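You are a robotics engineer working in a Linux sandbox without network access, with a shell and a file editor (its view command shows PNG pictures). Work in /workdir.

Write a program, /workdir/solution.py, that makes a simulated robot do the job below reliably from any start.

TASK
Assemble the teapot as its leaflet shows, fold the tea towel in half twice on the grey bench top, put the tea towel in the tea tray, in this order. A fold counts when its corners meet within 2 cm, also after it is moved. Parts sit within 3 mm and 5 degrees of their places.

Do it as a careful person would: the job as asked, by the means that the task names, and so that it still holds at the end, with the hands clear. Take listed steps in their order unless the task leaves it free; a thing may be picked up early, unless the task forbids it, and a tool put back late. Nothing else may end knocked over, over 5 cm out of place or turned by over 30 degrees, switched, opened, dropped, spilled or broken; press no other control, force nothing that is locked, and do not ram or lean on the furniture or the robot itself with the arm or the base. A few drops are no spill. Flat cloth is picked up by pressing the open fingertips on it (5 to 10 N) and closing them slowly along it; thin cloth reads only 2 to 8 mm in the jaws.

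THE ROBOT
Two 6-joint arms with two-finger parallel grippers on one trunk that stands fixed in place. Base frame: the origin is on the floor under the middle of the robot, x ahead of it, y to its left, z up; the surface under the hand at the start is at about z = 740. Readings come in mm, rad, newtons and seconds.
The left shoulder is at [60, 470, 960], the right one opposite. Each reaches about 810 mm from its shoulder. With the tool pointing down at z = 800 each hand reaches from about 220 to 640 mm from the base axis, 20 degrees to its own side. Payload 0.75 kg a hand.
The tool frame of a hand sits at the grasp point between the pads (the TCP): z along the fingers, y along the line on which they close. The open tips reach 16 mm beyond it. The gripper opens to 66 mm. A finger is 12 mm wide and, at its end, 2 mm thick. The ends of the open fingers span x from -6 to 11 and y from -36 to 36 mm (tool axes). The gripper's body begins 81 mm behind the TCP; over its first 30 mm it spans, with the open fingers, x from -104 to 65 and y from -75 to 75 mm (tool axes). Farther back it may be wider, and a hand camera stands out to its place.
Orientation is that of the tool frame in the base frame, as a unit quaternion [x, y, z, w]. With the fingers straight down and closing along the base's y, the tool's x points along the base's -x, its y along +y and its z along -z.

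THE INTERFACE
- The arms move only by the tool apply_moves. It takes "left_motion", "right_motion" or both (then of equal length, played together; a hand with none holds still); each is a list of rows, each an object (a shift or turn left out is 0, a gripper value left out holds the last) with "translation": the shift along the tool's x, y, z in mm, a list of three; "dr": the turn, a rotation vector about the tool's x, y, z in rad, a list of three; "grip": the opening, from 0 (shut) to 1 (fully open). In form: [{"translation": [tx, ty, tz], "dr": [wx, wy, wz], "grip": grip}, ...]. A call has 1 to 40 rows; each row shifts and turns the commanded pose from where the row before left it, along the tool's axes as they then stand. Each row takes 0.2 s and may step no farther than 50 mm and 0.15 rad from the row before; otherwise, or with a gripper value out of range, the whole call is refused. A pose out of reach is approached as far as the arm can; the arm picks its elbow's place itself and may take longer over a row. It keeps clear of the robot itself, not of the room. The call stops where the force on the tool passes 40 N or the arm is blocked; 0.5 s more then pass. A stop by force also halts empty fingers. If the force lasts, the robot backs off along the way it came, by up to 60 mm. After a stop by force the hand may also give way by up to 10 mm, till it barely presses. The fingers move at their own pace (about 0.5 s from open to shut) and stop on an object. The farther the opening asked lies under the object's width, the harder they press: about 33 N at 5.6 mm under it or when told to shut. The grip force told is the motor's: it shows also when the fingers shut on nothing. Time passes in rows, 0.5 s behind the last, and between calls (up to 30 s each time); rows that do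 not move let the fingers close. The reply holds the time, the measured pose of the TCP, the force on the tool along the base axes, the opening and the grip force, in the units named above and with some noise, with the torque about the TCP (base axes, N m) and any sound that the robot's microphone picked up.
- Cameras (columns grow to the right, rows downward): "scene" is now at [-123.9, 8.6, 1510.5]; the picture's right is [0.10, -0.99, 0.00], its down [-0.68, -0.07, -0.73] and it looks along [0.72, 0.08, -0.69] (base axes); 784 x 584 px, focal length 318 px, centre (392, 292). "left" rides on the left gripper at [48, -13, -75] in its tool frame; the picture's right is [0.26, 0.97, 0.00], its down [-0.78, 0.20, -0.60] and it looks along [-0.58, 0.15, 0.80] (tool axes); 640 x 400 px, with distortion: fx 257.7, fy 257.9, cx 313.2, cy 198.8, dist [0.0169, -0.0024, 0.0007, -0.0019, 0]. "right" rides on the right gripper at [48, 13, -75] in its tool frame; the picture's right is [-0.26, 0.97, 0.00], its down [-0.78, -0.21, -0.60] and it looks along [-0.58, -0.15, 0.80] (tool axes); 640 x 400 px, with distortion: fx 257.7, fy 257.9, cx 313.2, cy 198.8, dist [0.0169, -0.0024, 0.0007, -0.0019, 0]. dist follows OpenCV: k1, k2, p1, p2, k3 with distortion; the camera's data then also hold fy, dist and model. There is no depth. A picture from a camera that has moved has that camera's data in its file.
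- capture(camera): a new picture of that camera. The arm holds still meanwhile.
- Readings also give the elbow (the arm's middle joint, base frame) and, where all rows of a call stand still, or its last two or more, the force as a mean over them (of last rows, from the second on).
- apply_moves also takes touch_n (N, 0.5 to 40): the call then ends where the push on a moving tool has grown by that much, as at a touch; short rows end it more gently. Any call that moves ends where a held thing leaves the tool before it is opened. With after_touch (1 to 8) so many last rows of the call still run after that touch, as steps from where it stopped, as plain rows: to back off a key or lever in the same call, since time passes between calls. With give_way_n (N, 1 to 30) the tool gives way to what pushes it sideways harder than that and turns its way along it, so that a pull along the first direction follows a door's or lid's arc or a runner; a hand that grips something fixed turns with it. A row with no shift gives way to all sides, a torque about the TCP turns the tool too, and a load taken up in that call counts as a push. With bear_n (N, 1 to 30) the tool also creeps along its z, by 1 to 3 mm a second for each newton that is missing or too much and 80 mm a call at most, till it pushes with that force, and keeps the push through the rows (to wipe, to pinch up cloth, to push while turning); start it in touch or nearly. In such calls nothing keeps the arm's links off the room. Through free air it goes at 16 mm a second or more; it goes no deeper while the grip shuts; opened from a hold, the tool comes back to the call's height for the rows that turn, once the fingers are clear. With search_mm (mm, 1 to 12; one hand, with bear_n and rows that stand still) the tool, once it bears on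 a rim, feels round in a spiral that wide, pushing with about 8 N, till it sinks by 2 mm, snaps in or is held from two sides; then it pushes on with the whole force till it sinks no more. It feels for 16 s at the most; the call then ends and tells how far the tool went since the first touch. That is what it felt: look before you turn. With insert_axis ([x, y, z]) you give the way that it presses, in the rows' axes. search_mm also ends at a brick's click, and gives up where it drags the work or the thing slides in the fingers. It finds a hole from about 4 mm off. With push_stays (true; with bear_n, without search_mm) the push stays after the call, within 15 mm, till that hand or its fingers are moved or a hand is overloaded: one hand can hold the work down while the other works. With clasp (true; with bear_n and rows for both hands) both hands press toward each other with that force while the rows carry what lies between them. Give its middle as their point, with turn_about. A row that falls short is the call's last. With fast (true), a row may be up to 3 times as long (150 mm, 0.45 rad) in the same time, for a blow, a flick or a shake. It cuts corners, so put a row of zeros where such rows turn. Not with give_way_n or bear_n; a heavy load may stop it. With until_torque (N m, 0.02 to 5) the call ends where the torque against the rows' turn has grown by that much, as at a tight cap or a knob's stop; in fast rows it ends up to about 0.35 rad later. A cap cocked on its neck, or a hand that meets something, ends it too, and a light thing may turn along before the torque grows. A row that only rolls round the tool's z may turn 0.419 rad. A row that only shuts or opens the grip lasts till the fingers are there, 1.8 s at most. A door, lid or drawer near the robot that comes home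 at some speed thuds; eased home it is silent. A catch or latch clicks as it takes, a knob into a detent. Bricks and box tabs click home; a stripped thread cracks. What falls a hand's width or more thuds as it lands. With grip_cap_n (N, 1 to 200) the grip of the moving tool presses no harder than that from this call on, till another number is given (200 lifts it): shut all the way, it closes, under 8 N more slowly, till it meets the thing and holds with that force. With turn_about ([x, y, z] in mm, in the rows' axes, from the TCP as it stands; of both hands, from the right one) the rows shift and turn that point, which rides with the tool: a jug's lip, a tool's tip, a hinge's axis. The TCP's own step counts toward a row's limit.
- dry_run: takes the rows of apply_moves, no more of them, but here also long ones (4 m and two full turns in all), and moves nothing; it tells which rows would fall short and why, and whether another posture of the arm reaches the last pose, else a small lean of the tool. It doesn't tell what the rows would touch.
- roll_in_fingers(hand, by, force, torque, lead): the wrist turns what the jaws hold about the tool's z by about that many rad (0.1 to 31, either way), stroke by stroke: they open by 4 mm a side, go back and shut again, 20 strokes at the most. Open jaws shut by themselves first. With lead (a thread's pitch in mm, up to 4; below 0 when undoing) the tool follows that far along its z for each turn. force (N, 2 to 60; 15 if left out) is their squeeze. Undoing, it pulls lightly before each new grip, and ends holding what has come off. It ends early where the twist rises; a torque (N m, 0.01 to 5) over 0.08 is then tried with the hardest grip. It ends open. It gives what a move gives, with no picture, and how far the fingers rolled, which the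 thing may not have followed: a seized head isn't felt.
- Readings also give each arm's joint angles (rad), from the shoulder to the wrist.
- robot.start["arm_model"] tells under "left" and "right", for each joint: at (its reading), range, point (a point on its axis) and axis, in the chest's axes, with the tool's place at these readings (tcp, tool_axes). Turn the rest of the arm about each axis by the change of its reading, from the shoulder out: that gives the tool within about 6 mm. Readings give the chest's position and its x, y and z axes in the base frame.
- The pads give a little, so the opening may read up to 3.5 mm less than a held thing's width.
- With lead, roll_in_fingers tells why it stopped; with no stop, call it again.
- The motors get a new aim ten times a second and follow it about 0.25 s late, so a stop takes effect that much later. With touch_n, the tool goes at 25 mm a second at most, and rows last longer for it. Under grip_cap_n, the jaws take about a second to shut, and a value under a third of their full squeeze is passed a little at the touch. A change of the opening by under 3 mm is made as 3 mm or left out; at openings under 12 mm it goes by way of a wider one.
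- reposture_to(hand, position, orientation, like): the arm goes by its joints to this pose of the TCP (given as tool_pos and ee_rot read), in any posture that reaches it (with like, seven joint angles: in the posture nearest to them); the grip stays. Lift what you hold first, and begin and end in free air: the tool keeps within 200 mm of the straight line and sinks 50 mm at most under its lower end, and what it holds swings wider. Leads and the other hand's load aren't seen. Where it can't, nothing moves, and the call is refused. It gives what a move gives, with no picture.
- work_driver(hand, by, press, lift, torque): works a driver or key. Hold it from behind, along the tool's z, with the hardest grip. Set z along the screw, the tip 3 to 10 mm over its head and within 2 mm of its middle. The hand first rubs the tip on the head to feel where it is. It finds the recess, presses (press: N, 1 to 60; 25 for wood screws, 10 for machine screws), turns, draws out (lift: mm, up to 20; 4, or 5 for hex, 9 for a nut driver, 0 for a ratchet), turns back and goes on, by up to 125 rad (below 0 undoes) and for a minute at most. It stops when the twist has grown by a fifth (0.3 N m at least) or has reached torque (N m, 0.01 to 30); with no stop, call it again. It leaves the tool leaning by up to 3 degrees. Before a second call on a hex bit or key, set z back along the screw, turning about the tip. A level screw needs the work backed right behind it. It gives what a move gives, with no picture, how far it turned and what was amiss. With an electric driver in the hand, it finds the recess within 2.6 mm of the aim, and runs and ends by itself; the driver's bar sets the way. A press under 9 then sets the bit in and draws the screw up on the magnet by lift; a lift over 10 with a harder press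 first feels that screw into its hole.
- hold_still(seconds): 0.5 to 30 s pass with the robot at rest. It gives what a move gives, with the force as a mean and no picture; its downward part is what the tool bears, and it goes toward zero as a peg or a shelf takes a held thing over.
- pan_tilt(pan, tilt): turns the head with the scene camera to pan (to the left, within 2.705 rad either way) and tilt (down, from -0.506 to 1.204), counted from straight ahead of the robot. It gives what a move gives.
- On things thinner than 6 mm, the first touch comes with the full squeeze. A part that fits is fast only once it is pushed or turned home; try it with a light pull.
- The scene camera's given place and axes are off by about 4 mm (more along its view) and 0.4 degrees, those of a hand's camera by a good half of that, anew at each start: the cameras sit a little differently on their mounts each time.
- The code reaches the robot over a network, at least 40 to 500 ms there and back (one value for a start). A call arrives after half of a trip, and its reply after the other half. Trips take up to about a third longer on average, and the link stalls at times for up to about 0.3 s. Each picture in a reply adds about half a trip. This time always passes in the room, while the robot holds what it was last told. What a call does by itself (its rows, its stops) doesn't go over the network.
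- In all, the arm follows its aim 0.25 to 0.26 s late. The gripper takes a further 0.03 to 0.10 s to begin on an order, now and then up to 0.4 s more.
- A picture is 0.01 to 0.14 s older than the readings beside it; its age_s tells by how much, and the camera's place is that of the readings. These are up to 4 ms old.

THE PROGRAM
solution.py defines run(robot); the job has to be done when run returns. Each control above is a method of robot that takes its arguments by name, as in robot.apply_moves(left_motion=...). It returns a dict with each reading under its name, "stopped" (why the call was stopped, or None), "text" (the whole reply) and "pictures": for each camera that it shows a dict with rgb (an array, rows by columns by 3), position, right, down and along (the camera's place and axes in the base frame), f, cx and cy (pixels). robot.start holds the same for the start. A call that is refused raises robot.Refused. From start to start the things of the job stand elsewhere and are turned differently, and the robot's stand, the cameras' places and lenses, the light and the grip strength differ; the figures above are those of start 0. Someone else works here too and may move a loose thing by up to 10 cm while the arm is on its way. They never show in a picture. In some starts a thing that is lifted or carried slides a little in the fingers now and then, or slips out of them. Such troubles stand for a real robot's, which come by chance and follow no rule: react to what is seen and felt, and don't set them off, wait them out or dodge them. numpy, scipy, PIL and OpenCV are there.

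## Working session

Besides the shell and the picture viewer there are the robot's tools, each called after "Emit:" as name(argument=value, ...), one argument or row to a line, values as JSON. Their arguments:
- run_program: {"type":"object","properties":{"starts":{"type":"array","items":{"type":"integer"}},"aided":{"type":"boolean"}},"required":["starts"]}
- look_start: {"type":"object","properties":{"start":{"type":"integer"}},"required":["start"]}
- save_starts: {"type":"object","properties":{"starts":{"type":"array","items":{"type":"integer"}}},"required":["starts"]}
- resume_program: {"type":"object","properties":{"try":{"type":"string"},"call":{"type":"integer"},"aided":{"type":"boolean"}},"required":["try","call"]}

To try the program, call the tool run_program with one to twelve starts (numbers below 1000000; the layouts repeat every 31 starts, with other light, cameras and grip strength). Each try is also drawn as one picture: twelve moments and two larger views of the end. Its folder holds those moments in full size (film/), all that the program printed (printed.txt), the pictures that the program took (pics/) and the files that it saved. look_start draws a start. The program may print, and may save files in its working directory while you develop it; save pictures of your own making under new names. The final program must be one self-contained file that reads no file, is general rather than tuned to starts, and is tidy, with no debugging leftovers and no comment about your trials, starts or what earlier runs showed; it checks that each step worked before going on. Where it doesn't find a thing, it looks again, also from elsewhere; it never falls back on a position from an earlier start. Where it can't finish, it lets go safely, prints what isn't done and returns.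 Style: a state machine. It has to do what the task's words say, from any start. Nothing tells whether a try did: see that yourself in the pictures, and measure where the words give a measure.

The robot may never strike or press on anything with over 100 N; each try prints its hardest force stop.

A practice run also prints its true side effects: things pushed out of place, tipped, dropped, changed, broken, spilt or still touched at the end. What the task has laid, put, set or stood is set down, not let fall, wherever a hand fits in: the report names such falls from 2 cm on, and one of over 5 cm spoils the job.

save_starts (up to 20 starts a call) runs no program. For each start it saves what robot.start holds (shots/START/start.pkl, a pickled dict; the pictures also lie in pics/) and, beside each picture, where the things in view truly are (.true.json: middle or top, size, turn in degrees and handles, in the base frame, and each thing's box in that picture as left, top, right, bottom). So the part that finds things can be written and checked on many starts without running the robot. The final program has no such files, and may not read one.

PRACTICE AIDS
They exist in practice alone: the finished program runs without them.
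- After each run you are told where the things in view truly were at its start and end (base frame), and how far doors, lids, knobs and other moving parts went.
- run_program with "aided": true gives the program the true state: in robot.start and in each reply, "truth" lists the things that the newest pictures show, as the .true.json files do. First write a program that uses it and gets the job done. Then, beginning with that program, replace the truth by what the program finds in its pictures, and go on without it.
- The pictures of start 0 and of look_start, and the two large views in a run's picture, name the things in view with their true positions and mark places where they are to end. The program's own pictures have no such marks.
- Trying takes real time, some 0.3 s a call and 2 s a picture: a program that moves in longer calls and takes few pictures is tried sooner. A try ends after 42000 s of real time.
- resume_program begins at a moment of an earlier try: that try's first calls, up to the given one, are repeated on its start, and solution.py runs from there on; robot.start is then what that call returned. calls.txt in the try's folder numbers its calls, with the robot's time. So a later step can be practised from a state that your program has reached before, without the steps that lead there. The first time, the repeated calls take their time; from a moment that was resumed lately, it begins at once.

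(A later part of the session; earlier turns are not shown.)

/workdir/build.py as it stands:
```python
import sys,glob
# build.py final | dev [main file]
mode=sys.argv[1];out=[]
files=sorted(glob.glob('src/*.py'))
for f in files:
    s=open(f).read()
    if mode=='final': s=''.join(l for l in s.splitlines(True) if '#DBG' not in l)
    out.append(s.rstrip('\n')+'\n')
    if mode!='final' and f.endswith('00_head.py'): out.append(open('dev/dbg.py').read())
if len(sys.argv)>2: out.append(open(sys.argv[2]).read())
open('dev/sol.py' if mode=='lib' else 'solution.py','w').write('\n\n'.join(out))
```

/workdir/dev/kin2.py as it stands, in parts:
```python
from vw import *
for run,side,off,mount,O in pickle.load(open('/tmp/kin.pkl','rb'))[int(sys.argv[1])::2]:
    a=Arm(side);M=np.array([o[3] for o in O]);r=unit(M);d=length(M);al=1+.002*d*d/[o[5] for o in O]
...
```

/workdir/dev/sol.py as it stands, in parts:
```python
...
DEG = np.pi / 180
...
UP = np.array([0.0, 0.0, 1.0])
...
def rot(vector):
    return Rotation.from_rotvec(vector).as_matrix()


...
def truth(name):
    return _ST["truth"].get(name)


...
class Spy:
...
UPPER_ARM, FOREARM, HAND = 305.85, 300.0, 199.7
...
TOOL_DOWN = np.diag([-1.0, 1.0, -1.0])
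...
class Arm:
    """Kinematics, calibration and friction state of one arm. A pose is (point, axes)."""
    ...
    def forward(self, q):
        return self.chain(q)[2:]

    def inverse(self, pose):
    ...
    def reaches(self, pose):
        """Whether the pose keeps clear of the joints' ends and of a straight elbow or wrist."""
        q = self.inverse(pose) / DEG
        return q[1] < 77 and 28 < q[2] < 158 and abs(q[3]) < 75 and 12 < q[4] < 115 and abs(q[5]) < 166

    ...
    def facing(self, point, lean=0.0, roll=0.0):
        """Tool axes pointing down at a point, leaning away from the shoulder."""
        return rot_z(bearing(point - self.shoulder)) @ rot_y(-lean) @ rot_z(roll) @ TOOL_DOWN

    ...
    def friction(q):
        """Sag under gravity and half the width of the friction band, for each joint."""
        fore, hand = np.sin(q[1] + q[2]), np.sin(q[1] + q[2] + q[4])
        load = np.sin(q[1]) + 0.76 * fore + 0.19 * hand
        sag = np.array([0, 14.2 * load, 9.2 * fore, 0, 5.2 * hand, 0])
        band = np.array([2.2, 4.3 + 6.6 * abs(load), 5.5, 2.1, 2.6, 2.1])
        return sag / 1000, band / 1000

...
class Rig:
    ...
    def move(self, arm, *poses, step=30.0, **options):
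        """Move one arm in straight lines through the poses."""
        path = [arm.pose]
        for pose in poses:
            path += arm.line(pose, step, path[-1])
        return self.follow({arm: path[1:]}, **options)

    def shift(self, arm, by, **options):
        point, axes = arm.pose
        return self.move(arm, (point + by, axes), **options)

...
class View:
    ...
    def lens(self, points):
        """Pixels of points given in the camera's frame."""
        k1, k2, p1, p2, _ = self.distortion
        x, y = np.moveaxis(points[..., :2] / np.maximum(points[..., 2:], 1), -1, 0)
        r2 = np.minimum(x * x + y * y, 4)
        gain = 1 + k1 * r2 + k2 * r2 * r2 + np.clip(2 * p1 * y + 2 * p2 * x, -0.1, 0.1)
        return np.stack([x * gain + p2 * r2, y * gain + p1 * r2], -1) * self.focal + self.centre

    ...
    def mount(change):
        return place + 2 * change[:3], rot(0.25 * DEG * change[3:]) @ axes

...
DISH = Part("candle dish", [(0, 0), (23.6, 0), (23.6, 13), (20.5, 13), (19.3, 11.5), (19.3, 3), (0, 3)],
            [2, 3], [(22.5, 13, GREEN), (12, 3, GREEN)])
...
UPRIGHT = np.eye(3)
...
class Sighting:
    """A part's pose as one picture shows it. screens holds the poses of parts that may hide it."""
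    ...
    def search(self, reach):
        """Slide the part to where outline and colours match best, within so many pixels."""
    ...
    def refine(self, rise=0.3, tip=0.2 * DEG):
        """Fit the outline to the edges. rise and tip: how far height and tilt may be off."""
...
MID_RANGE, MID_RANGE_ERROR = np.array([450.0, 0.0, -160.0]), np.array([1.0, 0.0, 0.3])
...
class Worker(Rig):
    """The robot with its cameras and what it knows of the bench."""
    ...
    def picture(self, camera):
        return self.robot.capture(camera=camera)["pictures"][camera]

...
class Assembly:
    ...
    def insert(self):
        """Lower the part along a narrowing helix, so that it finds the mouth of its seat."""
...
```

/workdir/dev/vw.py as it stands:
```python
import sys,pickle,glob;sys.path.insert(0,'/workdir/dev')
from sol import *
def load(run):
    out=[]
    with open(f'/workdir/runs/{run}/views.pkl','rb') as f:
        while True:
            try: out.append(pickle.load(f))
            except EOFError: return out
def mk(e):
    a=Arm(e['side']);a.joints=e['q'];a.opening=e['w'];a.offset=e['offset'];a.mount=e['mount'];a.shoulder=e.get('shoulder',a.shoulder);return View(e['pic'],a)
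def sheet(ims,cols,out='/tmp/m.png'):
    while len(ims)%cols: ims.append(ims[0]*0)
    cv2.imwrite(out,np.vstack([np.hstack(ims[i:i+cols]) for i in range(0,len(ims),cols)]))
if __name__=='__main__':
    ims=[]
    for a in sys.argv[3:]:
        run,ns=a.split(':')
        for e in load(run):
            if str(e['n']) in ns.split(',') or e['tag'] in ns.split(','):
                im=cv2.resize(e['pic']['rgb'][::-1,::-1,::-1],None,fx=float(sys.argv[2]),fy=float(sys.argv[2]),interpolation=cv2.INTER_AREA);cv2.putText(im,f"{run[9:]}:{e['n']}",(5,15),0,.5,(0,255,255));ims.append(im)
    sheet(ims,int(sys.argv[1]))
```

View /tmp/m.png

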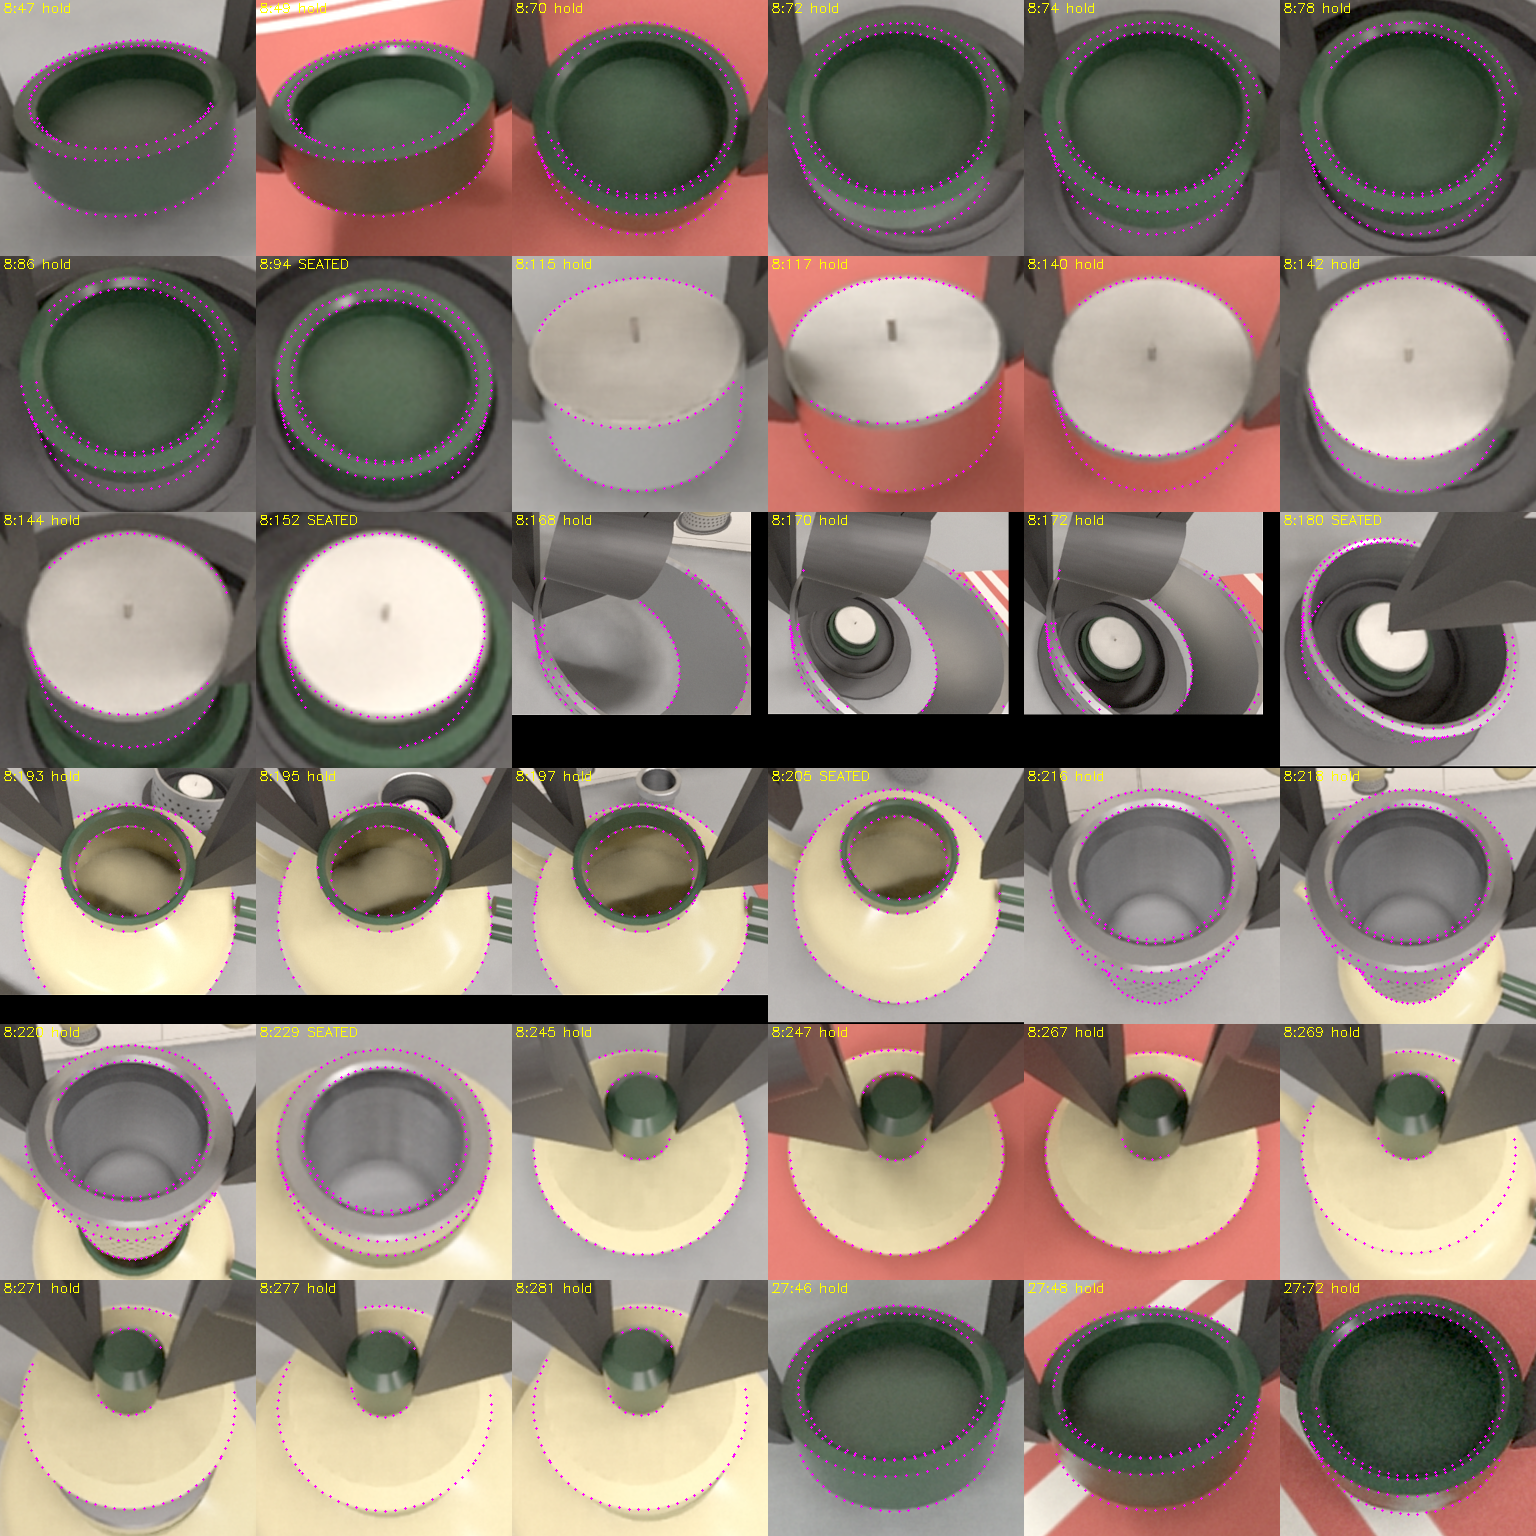

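```bash
cd /workdir/dev && cat > /tmp/t.py <<'EOF'
import sys;sys.path.insert(0,'/workdir/dev')
from vw import *
E={e['n']:e for e in load('010_start8')}
for n,e in E.items():
    a=Arm(e['side']);pt,ax=a.forward(e['q']);print(n,(np.array(e['pic']['position'])-pt)@ax,end='; ')
ims=[]
for a,b in((70,72),(140,142),(267,269)):
    A,B=[cv2.resize((255*(E[k]['pic']['rgb'][90:250,240:400].mean(2)[::-1,::-1]/255)**.6).astype('u1'),None,fx=3,fy=3,interpolation=cv2.INTER_CUBIC) for k in(a,b)]
    g=lambda X:np.clip(np.hypot(cv2.Sobel(X,cv2.CV_32F,1,0),cv2.Sobel(X,cv2.CV_32F,0,1))*5,0,255).astype('u1')
    ims.append(np.dstack([g(A),g(A),g(B)]))
sheet(ims,3)
EOF
python /tmp/t.py
```

```text
34 [ 49.   12.7 -74.9]; 47 [ 48.7  12.4 -74.9]; 49 [ 49.   12.8 -75.1]; 57 [ 47.9 -12.7 -76.6]; 60 [ 47.5 -12.4 -76.4]; 70 [ 47.6 -12.5 -76.3]; 72 [ 47.6 -12.6 -76.5]; 74 [ 47.9 -12.6 -76.2]; 78 [ 47.6 -12.7 -76.7]; 86 [ 47.4 -12.6 -76.1]; 94 [ 47.8 -12.2 -76.3]; 98 [ 49.2  12.5 -74.9]; 104 [ 48.8  12.4 -75.2]; 115 [ 48.8  12.6 -75. ]; 117 [ 49.2  12.4 -74.9]; 125 [ 47.7 -12.7 -76.3]; 128 [ 47.7 -12.6 -76.5]; 140 [ 48.  -12.4 -76.4]; 142 [ 47.8 -12.8 -76.4]; 144 [ 47.8 -12.9 -76.3]; 152 [ 47.8 -12.8 -76.7]; 154 [ 47.8 -12.3 -76.3]; 157 [ 47.5 -12.5 -76.6]; 168 [ 47.6 -12.3 -76.3]; 170 [ 47.8 -12.5 -76.2]; 172 [ 47.7 -12.7 -76.3]; 180 [ 47.5 -12.5 -76.6]; 182 [ 47.6 -12.8 -76.7]; 185 [ 47.7 -12.4 -76.2]; 193 [ 47.6 -12.7 -76.5]; 195 [ 47.6 -12.7 -76.5]; 197 [ 47.7 -12.7 -76.5]; 205 [ 47.8 -12.3 -76.4]; 207 [ 47.3 -12.5 -76.5]; 210 [ 47.3 -12.7 -76.4]; 216 [ 47.9 -12.8 -76.2]; 218 [ 47.6 -12.7 -76.3]; 220 [ 47.6 -12.7 -76.4]; 229 [ 47.8 -12.8 -76.5]; 233 [ 49.   12.6 -75. ]; 245 [ 48.9  12.1 -74.7]; 247 [ 48.8  12.1 -75.1]; 255 [ 47.6 -12.6 -76.2]; 258 [ 47.9 -12.6 -76.4]; 267 [ 47.5 -12.7 -76.6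]; 269 [ 47.4 -12.6 -76.7]; 271 [ 47.7 -12.7 -76.5]; 277 [ 47.8 -12.3 -76.4]; 281 [ 47.8 -12.7 -76.4]; 
```

View /tmp/m.png

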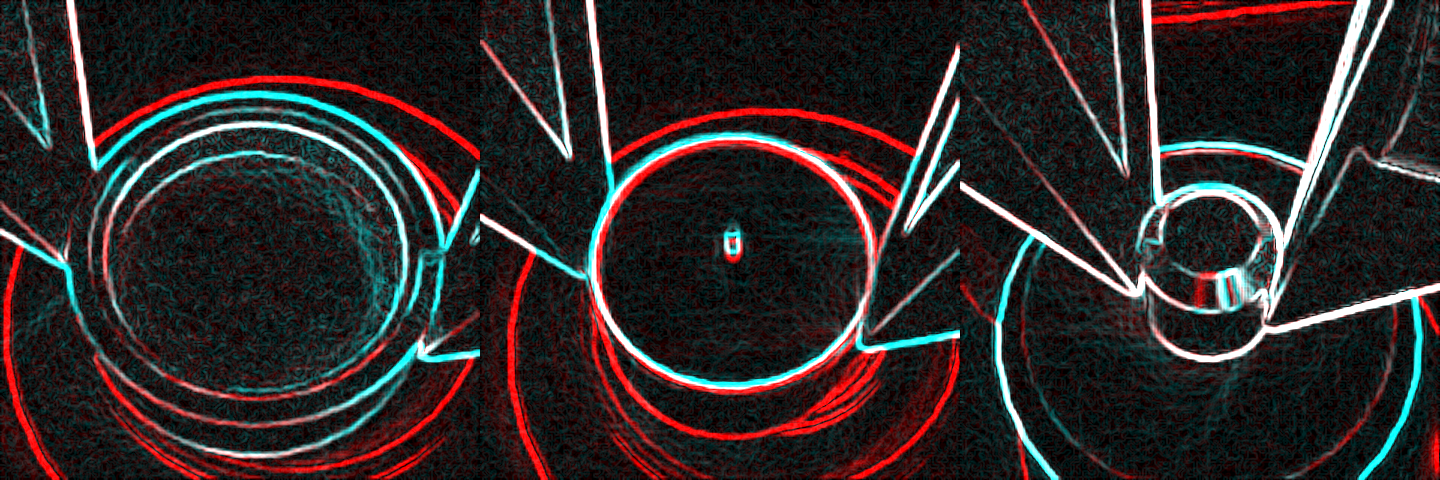

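```bash
cd /workdir && cat > dev/mark.py <<'EOF'
def run(robot):
    w=Worker(Spy(robot));a=w.left;rng=np.random.default_rng(0);D=[]
    w.shift(a,120*UP)
    def rec():
        w.picture('left');t=truth('dish');D.append((a.joints,a.slack,t['centre'],t['foot_top_z'],t['tilt'],a.force));pickle.dump(D,open('mark.pkl','wb'))
    for lo,hi,n in(((280,-50,800),(520,120,900),12),((300,0,930),(520,100,1000),1),((300,100,910),(560,600,1000),12)):
        k=0
        while k<n:
            p=rng.uniform(lo,hi);pose=p,a.facing(p,rng.uniform(0,25)*DEG,rng.uniform(-50,50)*DEG)
            if not a.reaches(pose): continue
            k+=1;q=a.inverse(pose);d=rng.choice([-1,1],6)*.02
            w.move(a,a.forward(q+d),pose);rec()
            w.move(a,a.forward(q-d),pose,step=8);rec()
EOF
python build.py dev dev/mark.py; sed -n 68,72p runs/010_start8/calls.txt | cut -c1-100;  sed -n 70,74p runs/010_start27/calls.txt | cut -c1-100
```

```text
68 170.9 s apply_moves
69 173.1 s apply_moves
70 173.3 s capture
71 178.7 s apply_moves
72 179.0 s capture
70 168.9 s apply_moves
71 171.0 s apply_moves
72 171.3 s capture
73 175.4 s apply_moves
74 175.6 s capture
```

Emit:
resume_program(
  try="010_start8",
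  call=69,
  aided=true,
)

```text
start 8: the program ran to its end; ended at 347 s after 101 calls; force stops 0; side effects: tt dish is still touched; picture: runs/011_start8/film.png
truly, at the start (base frame, mm): teapot warmer base middle [431.0, 325.0, 746.0], turned -92.0 degrees; candle dish middle [668.0, -172.0, 746.0], turned 175.0 degrees; tealight middle [679.0, -254.0, 748.0], turned 100.0 degrees; warmer ring middle [532.0, 453.0, 762.0], turned 90.0 degrees; enamel teapot middle [277.0, 340.0, 786.0], turned -82.0 degrees; tea strainer middle [586.0, 260.0, 773.0], turned 126.0 degrees; teapot lid middle [600.0, -397.0, 756.0], turned -158.0 degrees; tea towel middle [342.0, -10.0, 741.0], its own corners [[184.0, -207.0, 741.0], [465.0, -223.0, 741.0], [493.0, 179.0, 741.0], [212.0, 194.0, 744.0]], 100% lying open; grey bench top top [550.0, 0.0, 740.0], turned -90.0 degrees; tray top [371.0, -353.0, 746.0], turned -88.0 degrees; tea tray middle [371.0, -353.0, 749.0], turned -88.0 degrees
truly, at the end (base frame, mm): teapot warmer base middle [431.0, 325.0, 746.0], turned -92.0 degrees; candle dish middle [321.0, 138.0, 967.0], turned -72.0 degrees; tealight middle [679.0, -254.0, 748.0], turned 100.0 degrees; warmer ring middle [532.0, 453.0, 762.0], turned 90.0 degrees; enamel teapot middle [277.0, 340.0, 786.0], turned -82.0 degrees; tea strainer middle [586.0, 260.0, 773.0], turned 126.0 degrees; teapot lid middle [600.0, -397.0, 756.0], turned -158.0 degrees; tea towel middle [342.0, -10.0, 741.0], its own corners [[184.0, -207.0, 741.0], [465.0, -223.0, 741.0], [493.0, 179.0, 741.0], [212.0, 194.0, 743.0]], 100% lying open; grey bench top top [550.0, 0.0, 740.0], turned -90.0 degrees; tray top [371.0, -353.0, 746.0], turned -88.0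 degrees
```

```bash
cd /workdir/dev && cat > mark_t.py <<'EOF'
from vw import *
np.set_printoptions(precision=2)
D=pickle.load(open(f'/workdir/runs/{sys.argv[1]}/mark.pkl','rb'));a=Arm('left')
Q,S,W=[np.array([d[i] for d in D],float) for i in range(3)];W[:,2]=(W[:,2]+np.array([sum(d[3]) for d in D]))/3
Ry=lambda t:Rotation.from_rotvec(t[:,None]*[0,1,0]).as_matrix();Rz=lambda t:Rotation.from_rotvec(t[:,None]*[0,0,1]).as_matrix()
SAG=np.array([a.friction(q)[0] for q in Q]);q0=a.inverse((a.shoulder+MID_RANGE,TOOL_DOWN));SAG-=a.friction(q0)[0]
def f(x,use,raw=False):
    x=x*use;q=Q+x[:6]*2.5*DEG+x[12:18]*.01*(Q-q0)+SAG*x[18:24]+S*x[24:30]*.001
    up=Rz(q[:,0])@Ry(q[:,1]);fo=up@Ry(q[:,2]);ax=fo@Rz(q[:,3])@Ry(q[:,4])@Rz(q[:,5])
    pt=(UPPER_ARM+2*x[30])*up[:,:,2]+(FOREARM+2*x[31])*fo[:,:,2]+ax@([2.3,0,HAND+15]+x[6:9])
    m=a.shoulder+pt@rot([*x[32:34]*.5*DEG,0]).T+x[9:12]*5-W
    return m if raw else np.r_[m.ravel()/.3,x]
for name,ix in(('s',[]),('gain',range(12,18)),('flex',[19,20,22]),('lash',range(24,30)),('len',[30,31]),('tilt',[32,33]),('flex+lash',[19,20,22,*range(24,30)]),('all',range(12,34))):
    use=np.zeros(34);use[[*range(12),*ix]]=1;s=least_squares(f,np.zeros(34),args=(use,),loss='soft_l1')
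    print(name,round(s.cost),f(s.x,use,1).std(0),s.x[:6]*2.5,s.x[9:12]*5,s.x[list(ix)])
print(f(s.x,use,1)[:,2])
EOF
python mark_t.py 011_start8
```

```text
s 321 [0.48 0.56 2.02] [ 0.53 -0.95  0.59 -2.36  0.64  0.01] [ 4.6   3.24 -2.35] []
gain 251 [0.48 0.55 1.56] [ 0.56 -0.03  1.54 -2.11 -1.55 -0.02] [4.69 2.01 1.81] [ 0.12 -1.45 -0.02 -0.09  4.02 -0.01]
flex 261 [0.52 0.63 1.52] [ 0.56  0.03  0.39 -2.26  0.09 -0.01] [4.42 2.72 4.05] [-1.16  5.35 -0.42]
lash 312 [0.47 0.6  1.99] [ 0.51 -0.99  0.66 -2.3   0.51 -0.  ] [ 4.64  3.29 -2.26] [-0.09 -0.07  0.89  0.53 -0.31  0.  ]
len 288 [0.51 0.51 1.85] [ 0.53 -0.92  0.77 -2.2  -0.41  0.  ] [ 4.53  2.61 -1.95] [-0.58 -1.42]
tilt 169 [0.4  0.45 1.36] [ 0.76 -0.91  0.43 -2.73  0.96  0.01] [ 5.22  3.02 -0.13] [-0.68  1.61]
flex+lash 255 [0.5  0.62 1.51] [ 0.54 -0.02  0.44 -2.22  0.03 -0.03] [4.43 2.75 3.93] [-1.14  5.12 -0.39 -0.04 -0.28  0.77  0.32 -0.18 -0.  ]
all 146 [0.39 0.42 1.09] [ 0.59 -0.85  0.65 -2.58  0.43 -0.  ] [ 3.99  3.38 -1.1 ] [-0.37 -0.91 -1.06  0.    0.59  0.    0.   -0.93 -1.01  0.   -0.01  0.    0.28 -0.19  0.3   0.18  0.24 -0.    1.89 -0.51 -0.17  2.  ]
[-0.49 -0.13  0.61  0.42 -0.21 -0.24  0.35 -0.04  0.15 -0.15  0.26 -0.4   0.33 -0.06 -0.69 -0.99 -0.03 -0.22 -0.72 -0.37  0.05  1.75 -0.4  -0.03 -2.06 -1.54 -0.96 -1.1  -0.84 -1.24  0.02  0.38 -0.17 -0.13  0.09 -0.14
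  0.38  0.34  0.01 -0.05  0.33  0.01  0.33  0.72  1.21  0.83  2.88  2.82  3.65  3.21]
```

```bash
cd /workdir/dev && cat >> mark_t.py <<'EOF'
use=np.zeros(34);use[:12]=1;s=least_squares(f,np.zeros(34),args=(use,),loss='soft_l1');r=f(s.x,use,1)
F=sorted(glob.glob(f'/workdir/runs/{sys.argv[1]}/pics/*left.png'))[-len(D):]
e=[e for e in load('010_start8') if e['n']==70][0]
for i in range(0,len(D)):
    v=mk({**e,'pic':{**e['pic'],'rgb':cv2.imread(F[i])[...,::-1]}});z=Sighting(v,DISH,(v.tool[0]+v.tool[1]@[2.3,0,21],UPRIGHT)).search(10).refine(.01)
    print(i,W[i].round(),D[i][4],round(np.arccos(-a.forward(Q[i])[1][2,2])/DEG),S[i,1:3].round(),r[i].round(1),((z.foot-v.tool[0])@v.tool[1])[:2].round(1))
EOF
python mark_t.py 011_start8 | tail -50
```

```text
0 [507.  54. 872.] 14 15 [-1.  1.] [ 0.3 -1.3  0.3] [ 2.  -0.4]
1 [502.  52. 865.] 13 15 [1. 1.] [ 0.5 -0.8  0.4] [ 2.  -0.4]
2 [292.  75. 803.] 21 21 [1. 1.] [ 0.7  0.  -1.9] [ 1.9 -0.3]
3 [293.  77. 801.] 20 21 [-1. -1.] [ 0.7 -0.  -2.1] [ 1.9 -0.3]
4 [314.  67. 853.] 14 15 [-1. -1.] [-0.2  0.9 -2.1] [ 1.2 -0.4]
5 [314.  65. 854.] 15 16 [1. 1.] [-0.   0.5 -2.1] [ 1.2 -0.3]
6 [433.  71. 824.] 3 3 [-1.  0.] [ 0.5 -0.3 -0.1] [ 1.3 -0.4]
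7 [438.  68. 825.] 3 4 [0. 1.] [ 0.3  0.3 -0.6] [ 1.3 -0.4]
8 [495. 109. 819.] 13 14 [-1. -1.] [1.  0.3 0.5] [ 1.3 -0.3]
9 [498. 108. 824.] 13 15 [1. 1.] [ 1.2 -0.1  0.2] [ 1.3 -0.3]
10 [315.  32. 865.] 5 6 [ 1. -1.] [ 0.9  0.2 -1.9] [ 1.3 -0.4]
11 [319.  29. 867.] 5 6 [-1.  1.] [ 0.4  0.3 -2.2] [ 1.3 -0.4]
12 [421.   7. 854.] 5 5 [ 1. -1.] [-0.3 -1.  -0.7] [ 1.3 -0.4]
13 [419.   4. 854.] 4 5 [-1.  1.] [-0.2 -0.4 -0.7] [ 1.3 -0.4]
14 [429. 124. 877.] 9 11 [ 1. -1.] [ 0.1 -0.3 -0.6] [ 1.3 -0.3]
15 [430. 120. 880.] 10 11 [-1.  0.] [-0.  -0.1 -0.6] [ 1.3 -0.4]
16 [386.  77. 859.] 22 24 [-1. -1.] [ 0.1 -0.1 -0.9] [ 1.3 -0.4]
17 [387.  72. 861.] 23 24 [1. 1.] [ 0.4  0.7 -1. ] [ 1.3 -0.4]
18 [289.  97. 885.] 23 24 [-1.  1.] [ 0.3  0.2 -2.3] [ 1.3 -0.4]
19 [287.  99. 884.] 22 23 [ 1. -1.] [-0.2  0.8 -2.4] [ 1.3 -0.4]
20 [403.  -9. 875.] 22 24 [-0. -1.] [-0.  -0.1 -1.3] [ 1.3 -0.3]
21 [401. -11. 869.] 22 24 [1. 1.] [ 0.3 -0.4  0.4] [ 1.2 -0.3]
22 [288.  79. 849.] 3 1 [1. 0.] [-0.1  0.3 -2.6] [ 1.3 -0.4]
23 [289.  79. 846.] 3 0 [-1. -0.] [-0.5  0.4 -2.2] [ 1.3 -0.4]
24 [395. 100. 956.] 6 7 [-1.  0.] [-0.4 -0.3 -1.4] [ 1.3 -0.4]
25 [394. 102. 956.] 5 6 [ 1. -1.] [-0.6 -0.1 -1.2] [ 1.3 -0.4]
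26 [379. 392. 942.] 15 21 [1. 0.] [ 0.  -0.1 -0.1] [ 1.4 -0.4]
27 [378. 393. 939.] 14 20 [-1. -1.] [-0.3  0.5 -0.3] [ 1.4 -0.4]
28 [468. 580. 925.] 8 14 [-1. -0.] [-0.3 -0.3  1.8] [ 1.6 -0.3]
29 [468. 579. 927.] 9 14 [1. 1.] [0.1 0.6 1.4] [ 1.5 -0.4]
30 [302. 283. 899.] 10 16 [-1. -1.] [ 0.4  0.3 -1.1] [ 4.7 -1.7]
31 [307. 283. 902.] 10 17 [1. 1.] [-0.3 -0.5 -0.5] [ 4.7 -1.7]
32 [528. 133. 935.] 4 11 [-1.  1.] [ 0.2 -0.4  2.2] [ 1.7 -0.4]
33 [528. 133. 928.] 4 11 [1. 1.] [-0.  -1.1  2. ] [ 1.7 -0.4]
34 [375. 529. 968.] 2 13 [-1. -1.] [-0.4 -0.   1.5] [ 4.8 -2.5]
35 [375. 529. 971.] 3 13 [1. 1.] [-0.6  0.3  1.3] [ 4.8 -2.2]
36 [535. 506. 949.] 17 24 [-1. -1.] [-0.8  0.3  4.1] [ 4.4 -2.9]
37 [537. 507. 951.] 17 25 [1. 0.] [-0.5 -0.1  4. ] [ 4.4 -2.9]
38 [333. 435. 956.] 7 4 [-1. -1.] [0.4 0.1 0.2] [7.2 0.7]
39 [337. 432. 956.] 7 4 [1. 1.] [0.1 0.1 0.3] [7.  0.5]
40 [349. 362. 939.] 12 2 [-1.  1.] [-0.4  0.7  0.9] [5.4 0.2]
41 [348. 362. 938.] 12 2 [ 1. -1.] [-0.4  1.   0.2] [5.5 0.2]
42 [553. 394. 919.] 8 4 [ 1. -1.] [ 0.6 -0.2  3.5] [ 4.9 -2.2]
43 [557. 395. 919.] 8 5 [-1.  1.] [ 0.3 -0.1  4.3] [4.6 0.6]
44 [552. 137. 937.] 10 19 [ 1. -1.] [-0.8 -1.   3.5] [ 4.7 -1.9]
45 [556. 137. 938.] 10 19 [-1.  1.] [-0.7 -1.5  3.7] [ 4.7 -1.9]
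46 [322. 296. 968.] 12 12 [-1. -0.] [0.4 0.6 3.1] [7.7 0.8]
47 [324. 296. 969.] 12 12 [1. 1.] [-0.3  1.   3.1] [8.2 0.9]
48 [320. 136. 968.] 2 16 [1. 1.] [-0.5 -0.4  3.6] [ 5.6 -0.4]
49 [321. 138. 967.] 2 15 [-1. -0.] [-0.9 -0.3  3.2] [6.2 0.4]
```

```bash
cd /workdir/dev && sed -e "s/for name,ix in((.*/for name,ix in(('s',[9,10,11]),('ts',[6,7,9,10,11]),('tsf',[6,7,8,9,10,11])):/" -e 's/\[int(sys.argv\[1\])::2\]//' kin2.py > kin4.py && python kin4.py; sed -i 's/^Q,S,W=/D=D[4:21]+D[22:34];Q,S,W=/' mark_t.py; python mark_t.py 011_start8 | head -8
```

```text
010_start8 left 72
   s 73 [ 0.8 -0.3 -0.1 -2.6  1.4  6. ] [ 0.6  0.2 -0.3] [0.5 1.4]
   ts 67 [ 0.7 -0.5 -0.  -2.6  1.4  6. ] [-0.1  0.8  0.9  0.4  0.2] [0.5 1.2]
   tsf 62 [ 0.7 -0.1 -0.2 -2.6  1.4  6. ] [-0.   0.4 -0.3  0.7  0.4  0.2] [0.4 1.2]
010_start8 right 16
   s 5 [ 0.6  0.7 -0.8 -2.3 -0.5  1.7] [-0.8  0.8  0.3] [0.3 0.5]
   ts 4 [ 0.6  0.8 -0.8 -2.3 -0.6  1.7] [ 0.4 -0.7 -0.9  0.5 -0.2] [0.2 0.4]
   tsf 4 [ 0.6  0.6 -0.7 -2.3 -0.6  1.7] [ 0.3 -0.7  0.1 -0.9  0.5 -0.3] [0.2 0.4]
010_start27 left 27
   s 21 [-0.9  0.9 -0.5  2.8 -1.   4.2] [-0.7 -0.5  0.9] [0.4 1.1]
   ts 19 [-0.9  1.1 -0.6  2.9 -1.   4.2] [-0.4 -0.9 -1.  -0.3  0.4] [0.4 1. ]
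   tsf 19 [-0.9  1.1 -0.6  2.9 -1.   4.2] [-0.4 -0.9 -0.  -1.  -0.3  0.4] [0.4 1. ]
010_start27 right 16
   s 9 [-0.1 -0.3 -0.1  0.4 -0.7  2.9] [-0.6  0.  -0.7] [0.4 0.7]
   ts 7 [ 0.  -0.  -0.2  0.4 -0.7  2.9] [ 0.3  0.4 -0.3 -0.3  0.2] [0.3 0.6]
   tsf 7 [-0.   0.3 -0.5  0.4 -0.6  2.9] [ 0.3  0.3 -0.2 -0.4 -0.3  0.3] [0.3 0.6]
010_start19 left 17
   s 17 [-0.2  0.6 -0.9  0.8  0.9 -3.2] [-0.  -0.2  0.3] [0.5 1.2]
   ts 16 [-0.3  0.8 -0.9  0.9  0.9 -3.2] [-0.8 -0.5 -0.1  0.2 -0.1] [0.5 1. ]
   tsf 16 [-0.3  1.  -1.   0.9  1.  -3.2] [-0.8 -0.6 -0.1 -0.1  0.2  0. ] [0.5 0.9]
010_start19 right 13
   s 7 [-0.3  0.3 -0.1  0.9 -0.   1.9] [0.2 0.1 0.8] [0.5 0.8]
   ts 6 [-0.3  0.5 -0.1  0.9 -0.1  1.9] [ 0.4 -0.7  0.1 -0.1  0.4] [0.5 0.7]
   tsf 6 [-0.3  0.6 -0.2  0.9 -0.1  1.9] [ 0.5 -0.7 -0.1  0.1 -0.1  0.4] [0.5 0.7]
s 114 [0.41 0.39 1.33] [ 0.49 -0.84  0.37 -2.2   0.95  0.02] [ 4.47  3.05 -2.38] []
gain 109 [0.41 0.37 1.24] [ 0.49 -0.91  0.85 -2.17  0.16  0.01] [ 4.54  2.81 -2.62] [ 0.01 -0.23 -0.14 -0.14  1.01  0.  ]
flex 105 [0.38 0.38 1.18] [ 0.45 -0.66  0.39 -2.15  0.56  0.  ] [ 4.69  3.06 -1.27] [-0.4   3.32 -0.46]
lash 108 [0.36 0.38 1.31] [ 0.45 -0.86  0.36 -2.15  0.95  0.03] [ 4.5   3.14 -2.65] [-0.4   0.01  0.49  0.45  0.2  -0.  ]
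len 111 [0.42 0.37 1.28] [ 0.48 -0.92  0.43 -2.16  0.63  0.02] [ 4.56  2.9  -3.1 ] [-0.2  -0.48]
tilt 42 [0.28 0.35 0.44] [ 0.68 -0.88  0.31 -2.52  1.2   0.  ] [ 5.18  2.81 -0.4 ] [-0.43  1.44]
flex+lash 99 [0.35 0.38 1.14] [ 0.43 -0.69  0.44 -2.11  0.43  0.  ] [ 4.69  3.21 -1.23] [-0.42  3.6  -0.39 -0.33  0.03  0.67  0.31  0.07 -0.  ]
all 33 [0.21 0.3  0.38] [ 0.55 -1.    0.42 -2.43  0.97  0.  ] [ 4.43  3.15 -2.1 ] [-0.28  0.23 -0.24 -0.09  0.47 -0.   -0.   -0.43 -0.18 -0.   -0.31  0.   -0.02 -0.11  0.06  0.71  0.71  0.    0.43  0.1  -0.32  1.65]
```

```bash
cd /workdir/dev && cat > /tmp/t.py <<'EOF'
import sys;sys.path.insert(0,'/workdir/dev')
from vw import *
F=sorted(glob.glob(f'/workdir/runs/011_start8/pics/*left.png'))[-50:]
G=0
for f in F[4:21]:
    X=cv2.resize(np.log(cv2.imread(f)[95:235,250:390].astype('f4')+15),None,fx=6,fy=6,interpolation=cv2.INTER_CUBIC)
    G=G+np.sqrt((cv2.Sobel(X,-1,1,0)**2+cv2.Sobel(X,-1,0,1)**2).sum(2))
e=[e for e in load('010_start8') if e['n']==70][0];v=mk(e);th=np.arange(0,360,4)*DEG
def circ(x,r,z):
    p=x[:3]+np.c_[r*np.cos(th),r*np.sin(th),-z+0*th]@rot([x[3],x[4],0]).T
    return (v.lens((p-v.arm.mount[0])@v.arm.mount[1])-[250,95]+.5)*6-.5
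from scipy.optimize import minimize
from scipy.ndimage import map_coordinates as mc
c=np.cos(th+.25);S=np.sqrt(cv2.GaussianBlur(G,(0,0),2))
def C(x): return [(23.6,13,abs(np.cos(th))>.4),(23.6,0,c>.55),(x[5],13,c<.3),(x[6],x[7],c<2),(x[6],x[8],c<-.2)]
def cost(x): return -sum(mc(S,circ(x,r,z)[m].T[::-1],order=1).sum() for r,z,m in C(x))
best=min((minimize(cost,[1.3+dx,-.4,z,0,0,r,19.3,zz,4],method='Powell',options=dict(direc=np.diag([.1,.1,.1,.005,.005,.1,.1,.1,.1]))) for z,dx in((19,1),(21,0),(23,-1)) for r,zz in((20.5,11.5),(21,11))),key=lambda s:s.fun)
x=best.x;print(x.round(3).tolist(),best.fun)
im=cv2.cvtColor(np.clip(np.sqrt(G/G.max())*330,0,255).astype('u1'),cv2.COLOR_GRAY2BGR)
for r,z,m in C(x):
    for u in circ(x,r,z)[m]: cv2.circle(im,(int(u[0]+.5),int(u[1]+.5)),1,(255,0,255),-1)
cv2.imwrite('/tmp/m.png',im[::-1,::-1])
EOF
python /tmp/t.py; python - <<'EOF'
import json
for t in json.load(open('/workdir/shots/8/pics/000_scene.true.json'))['things']: print(t['name'],t.get('size'))
EOF
```

```text
[0.792, 0.021, 22.349, -0.014, 0.006, 20.87, 19.37, 11.317, 4.058] -889.0919
teapot warmer base [120.0, 120.0, 13.0]
candle dish [48.0, 48.0, 13.0]
tealight [38.0, 38.0, 16.0]
warmer ring [98.0, 98.0, 45.0]
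enamel teapot [203.0, 122.0, 92.0]
tea strainer [58.0, 58.0, 67.0]
teapot lid [60.0, 60.0, 32.0]
tea towel None
grey bench top [1340.0, 740.0]
tray [188.0, 248.0]
tea tray [200.0, 260.0, 18.0]
```

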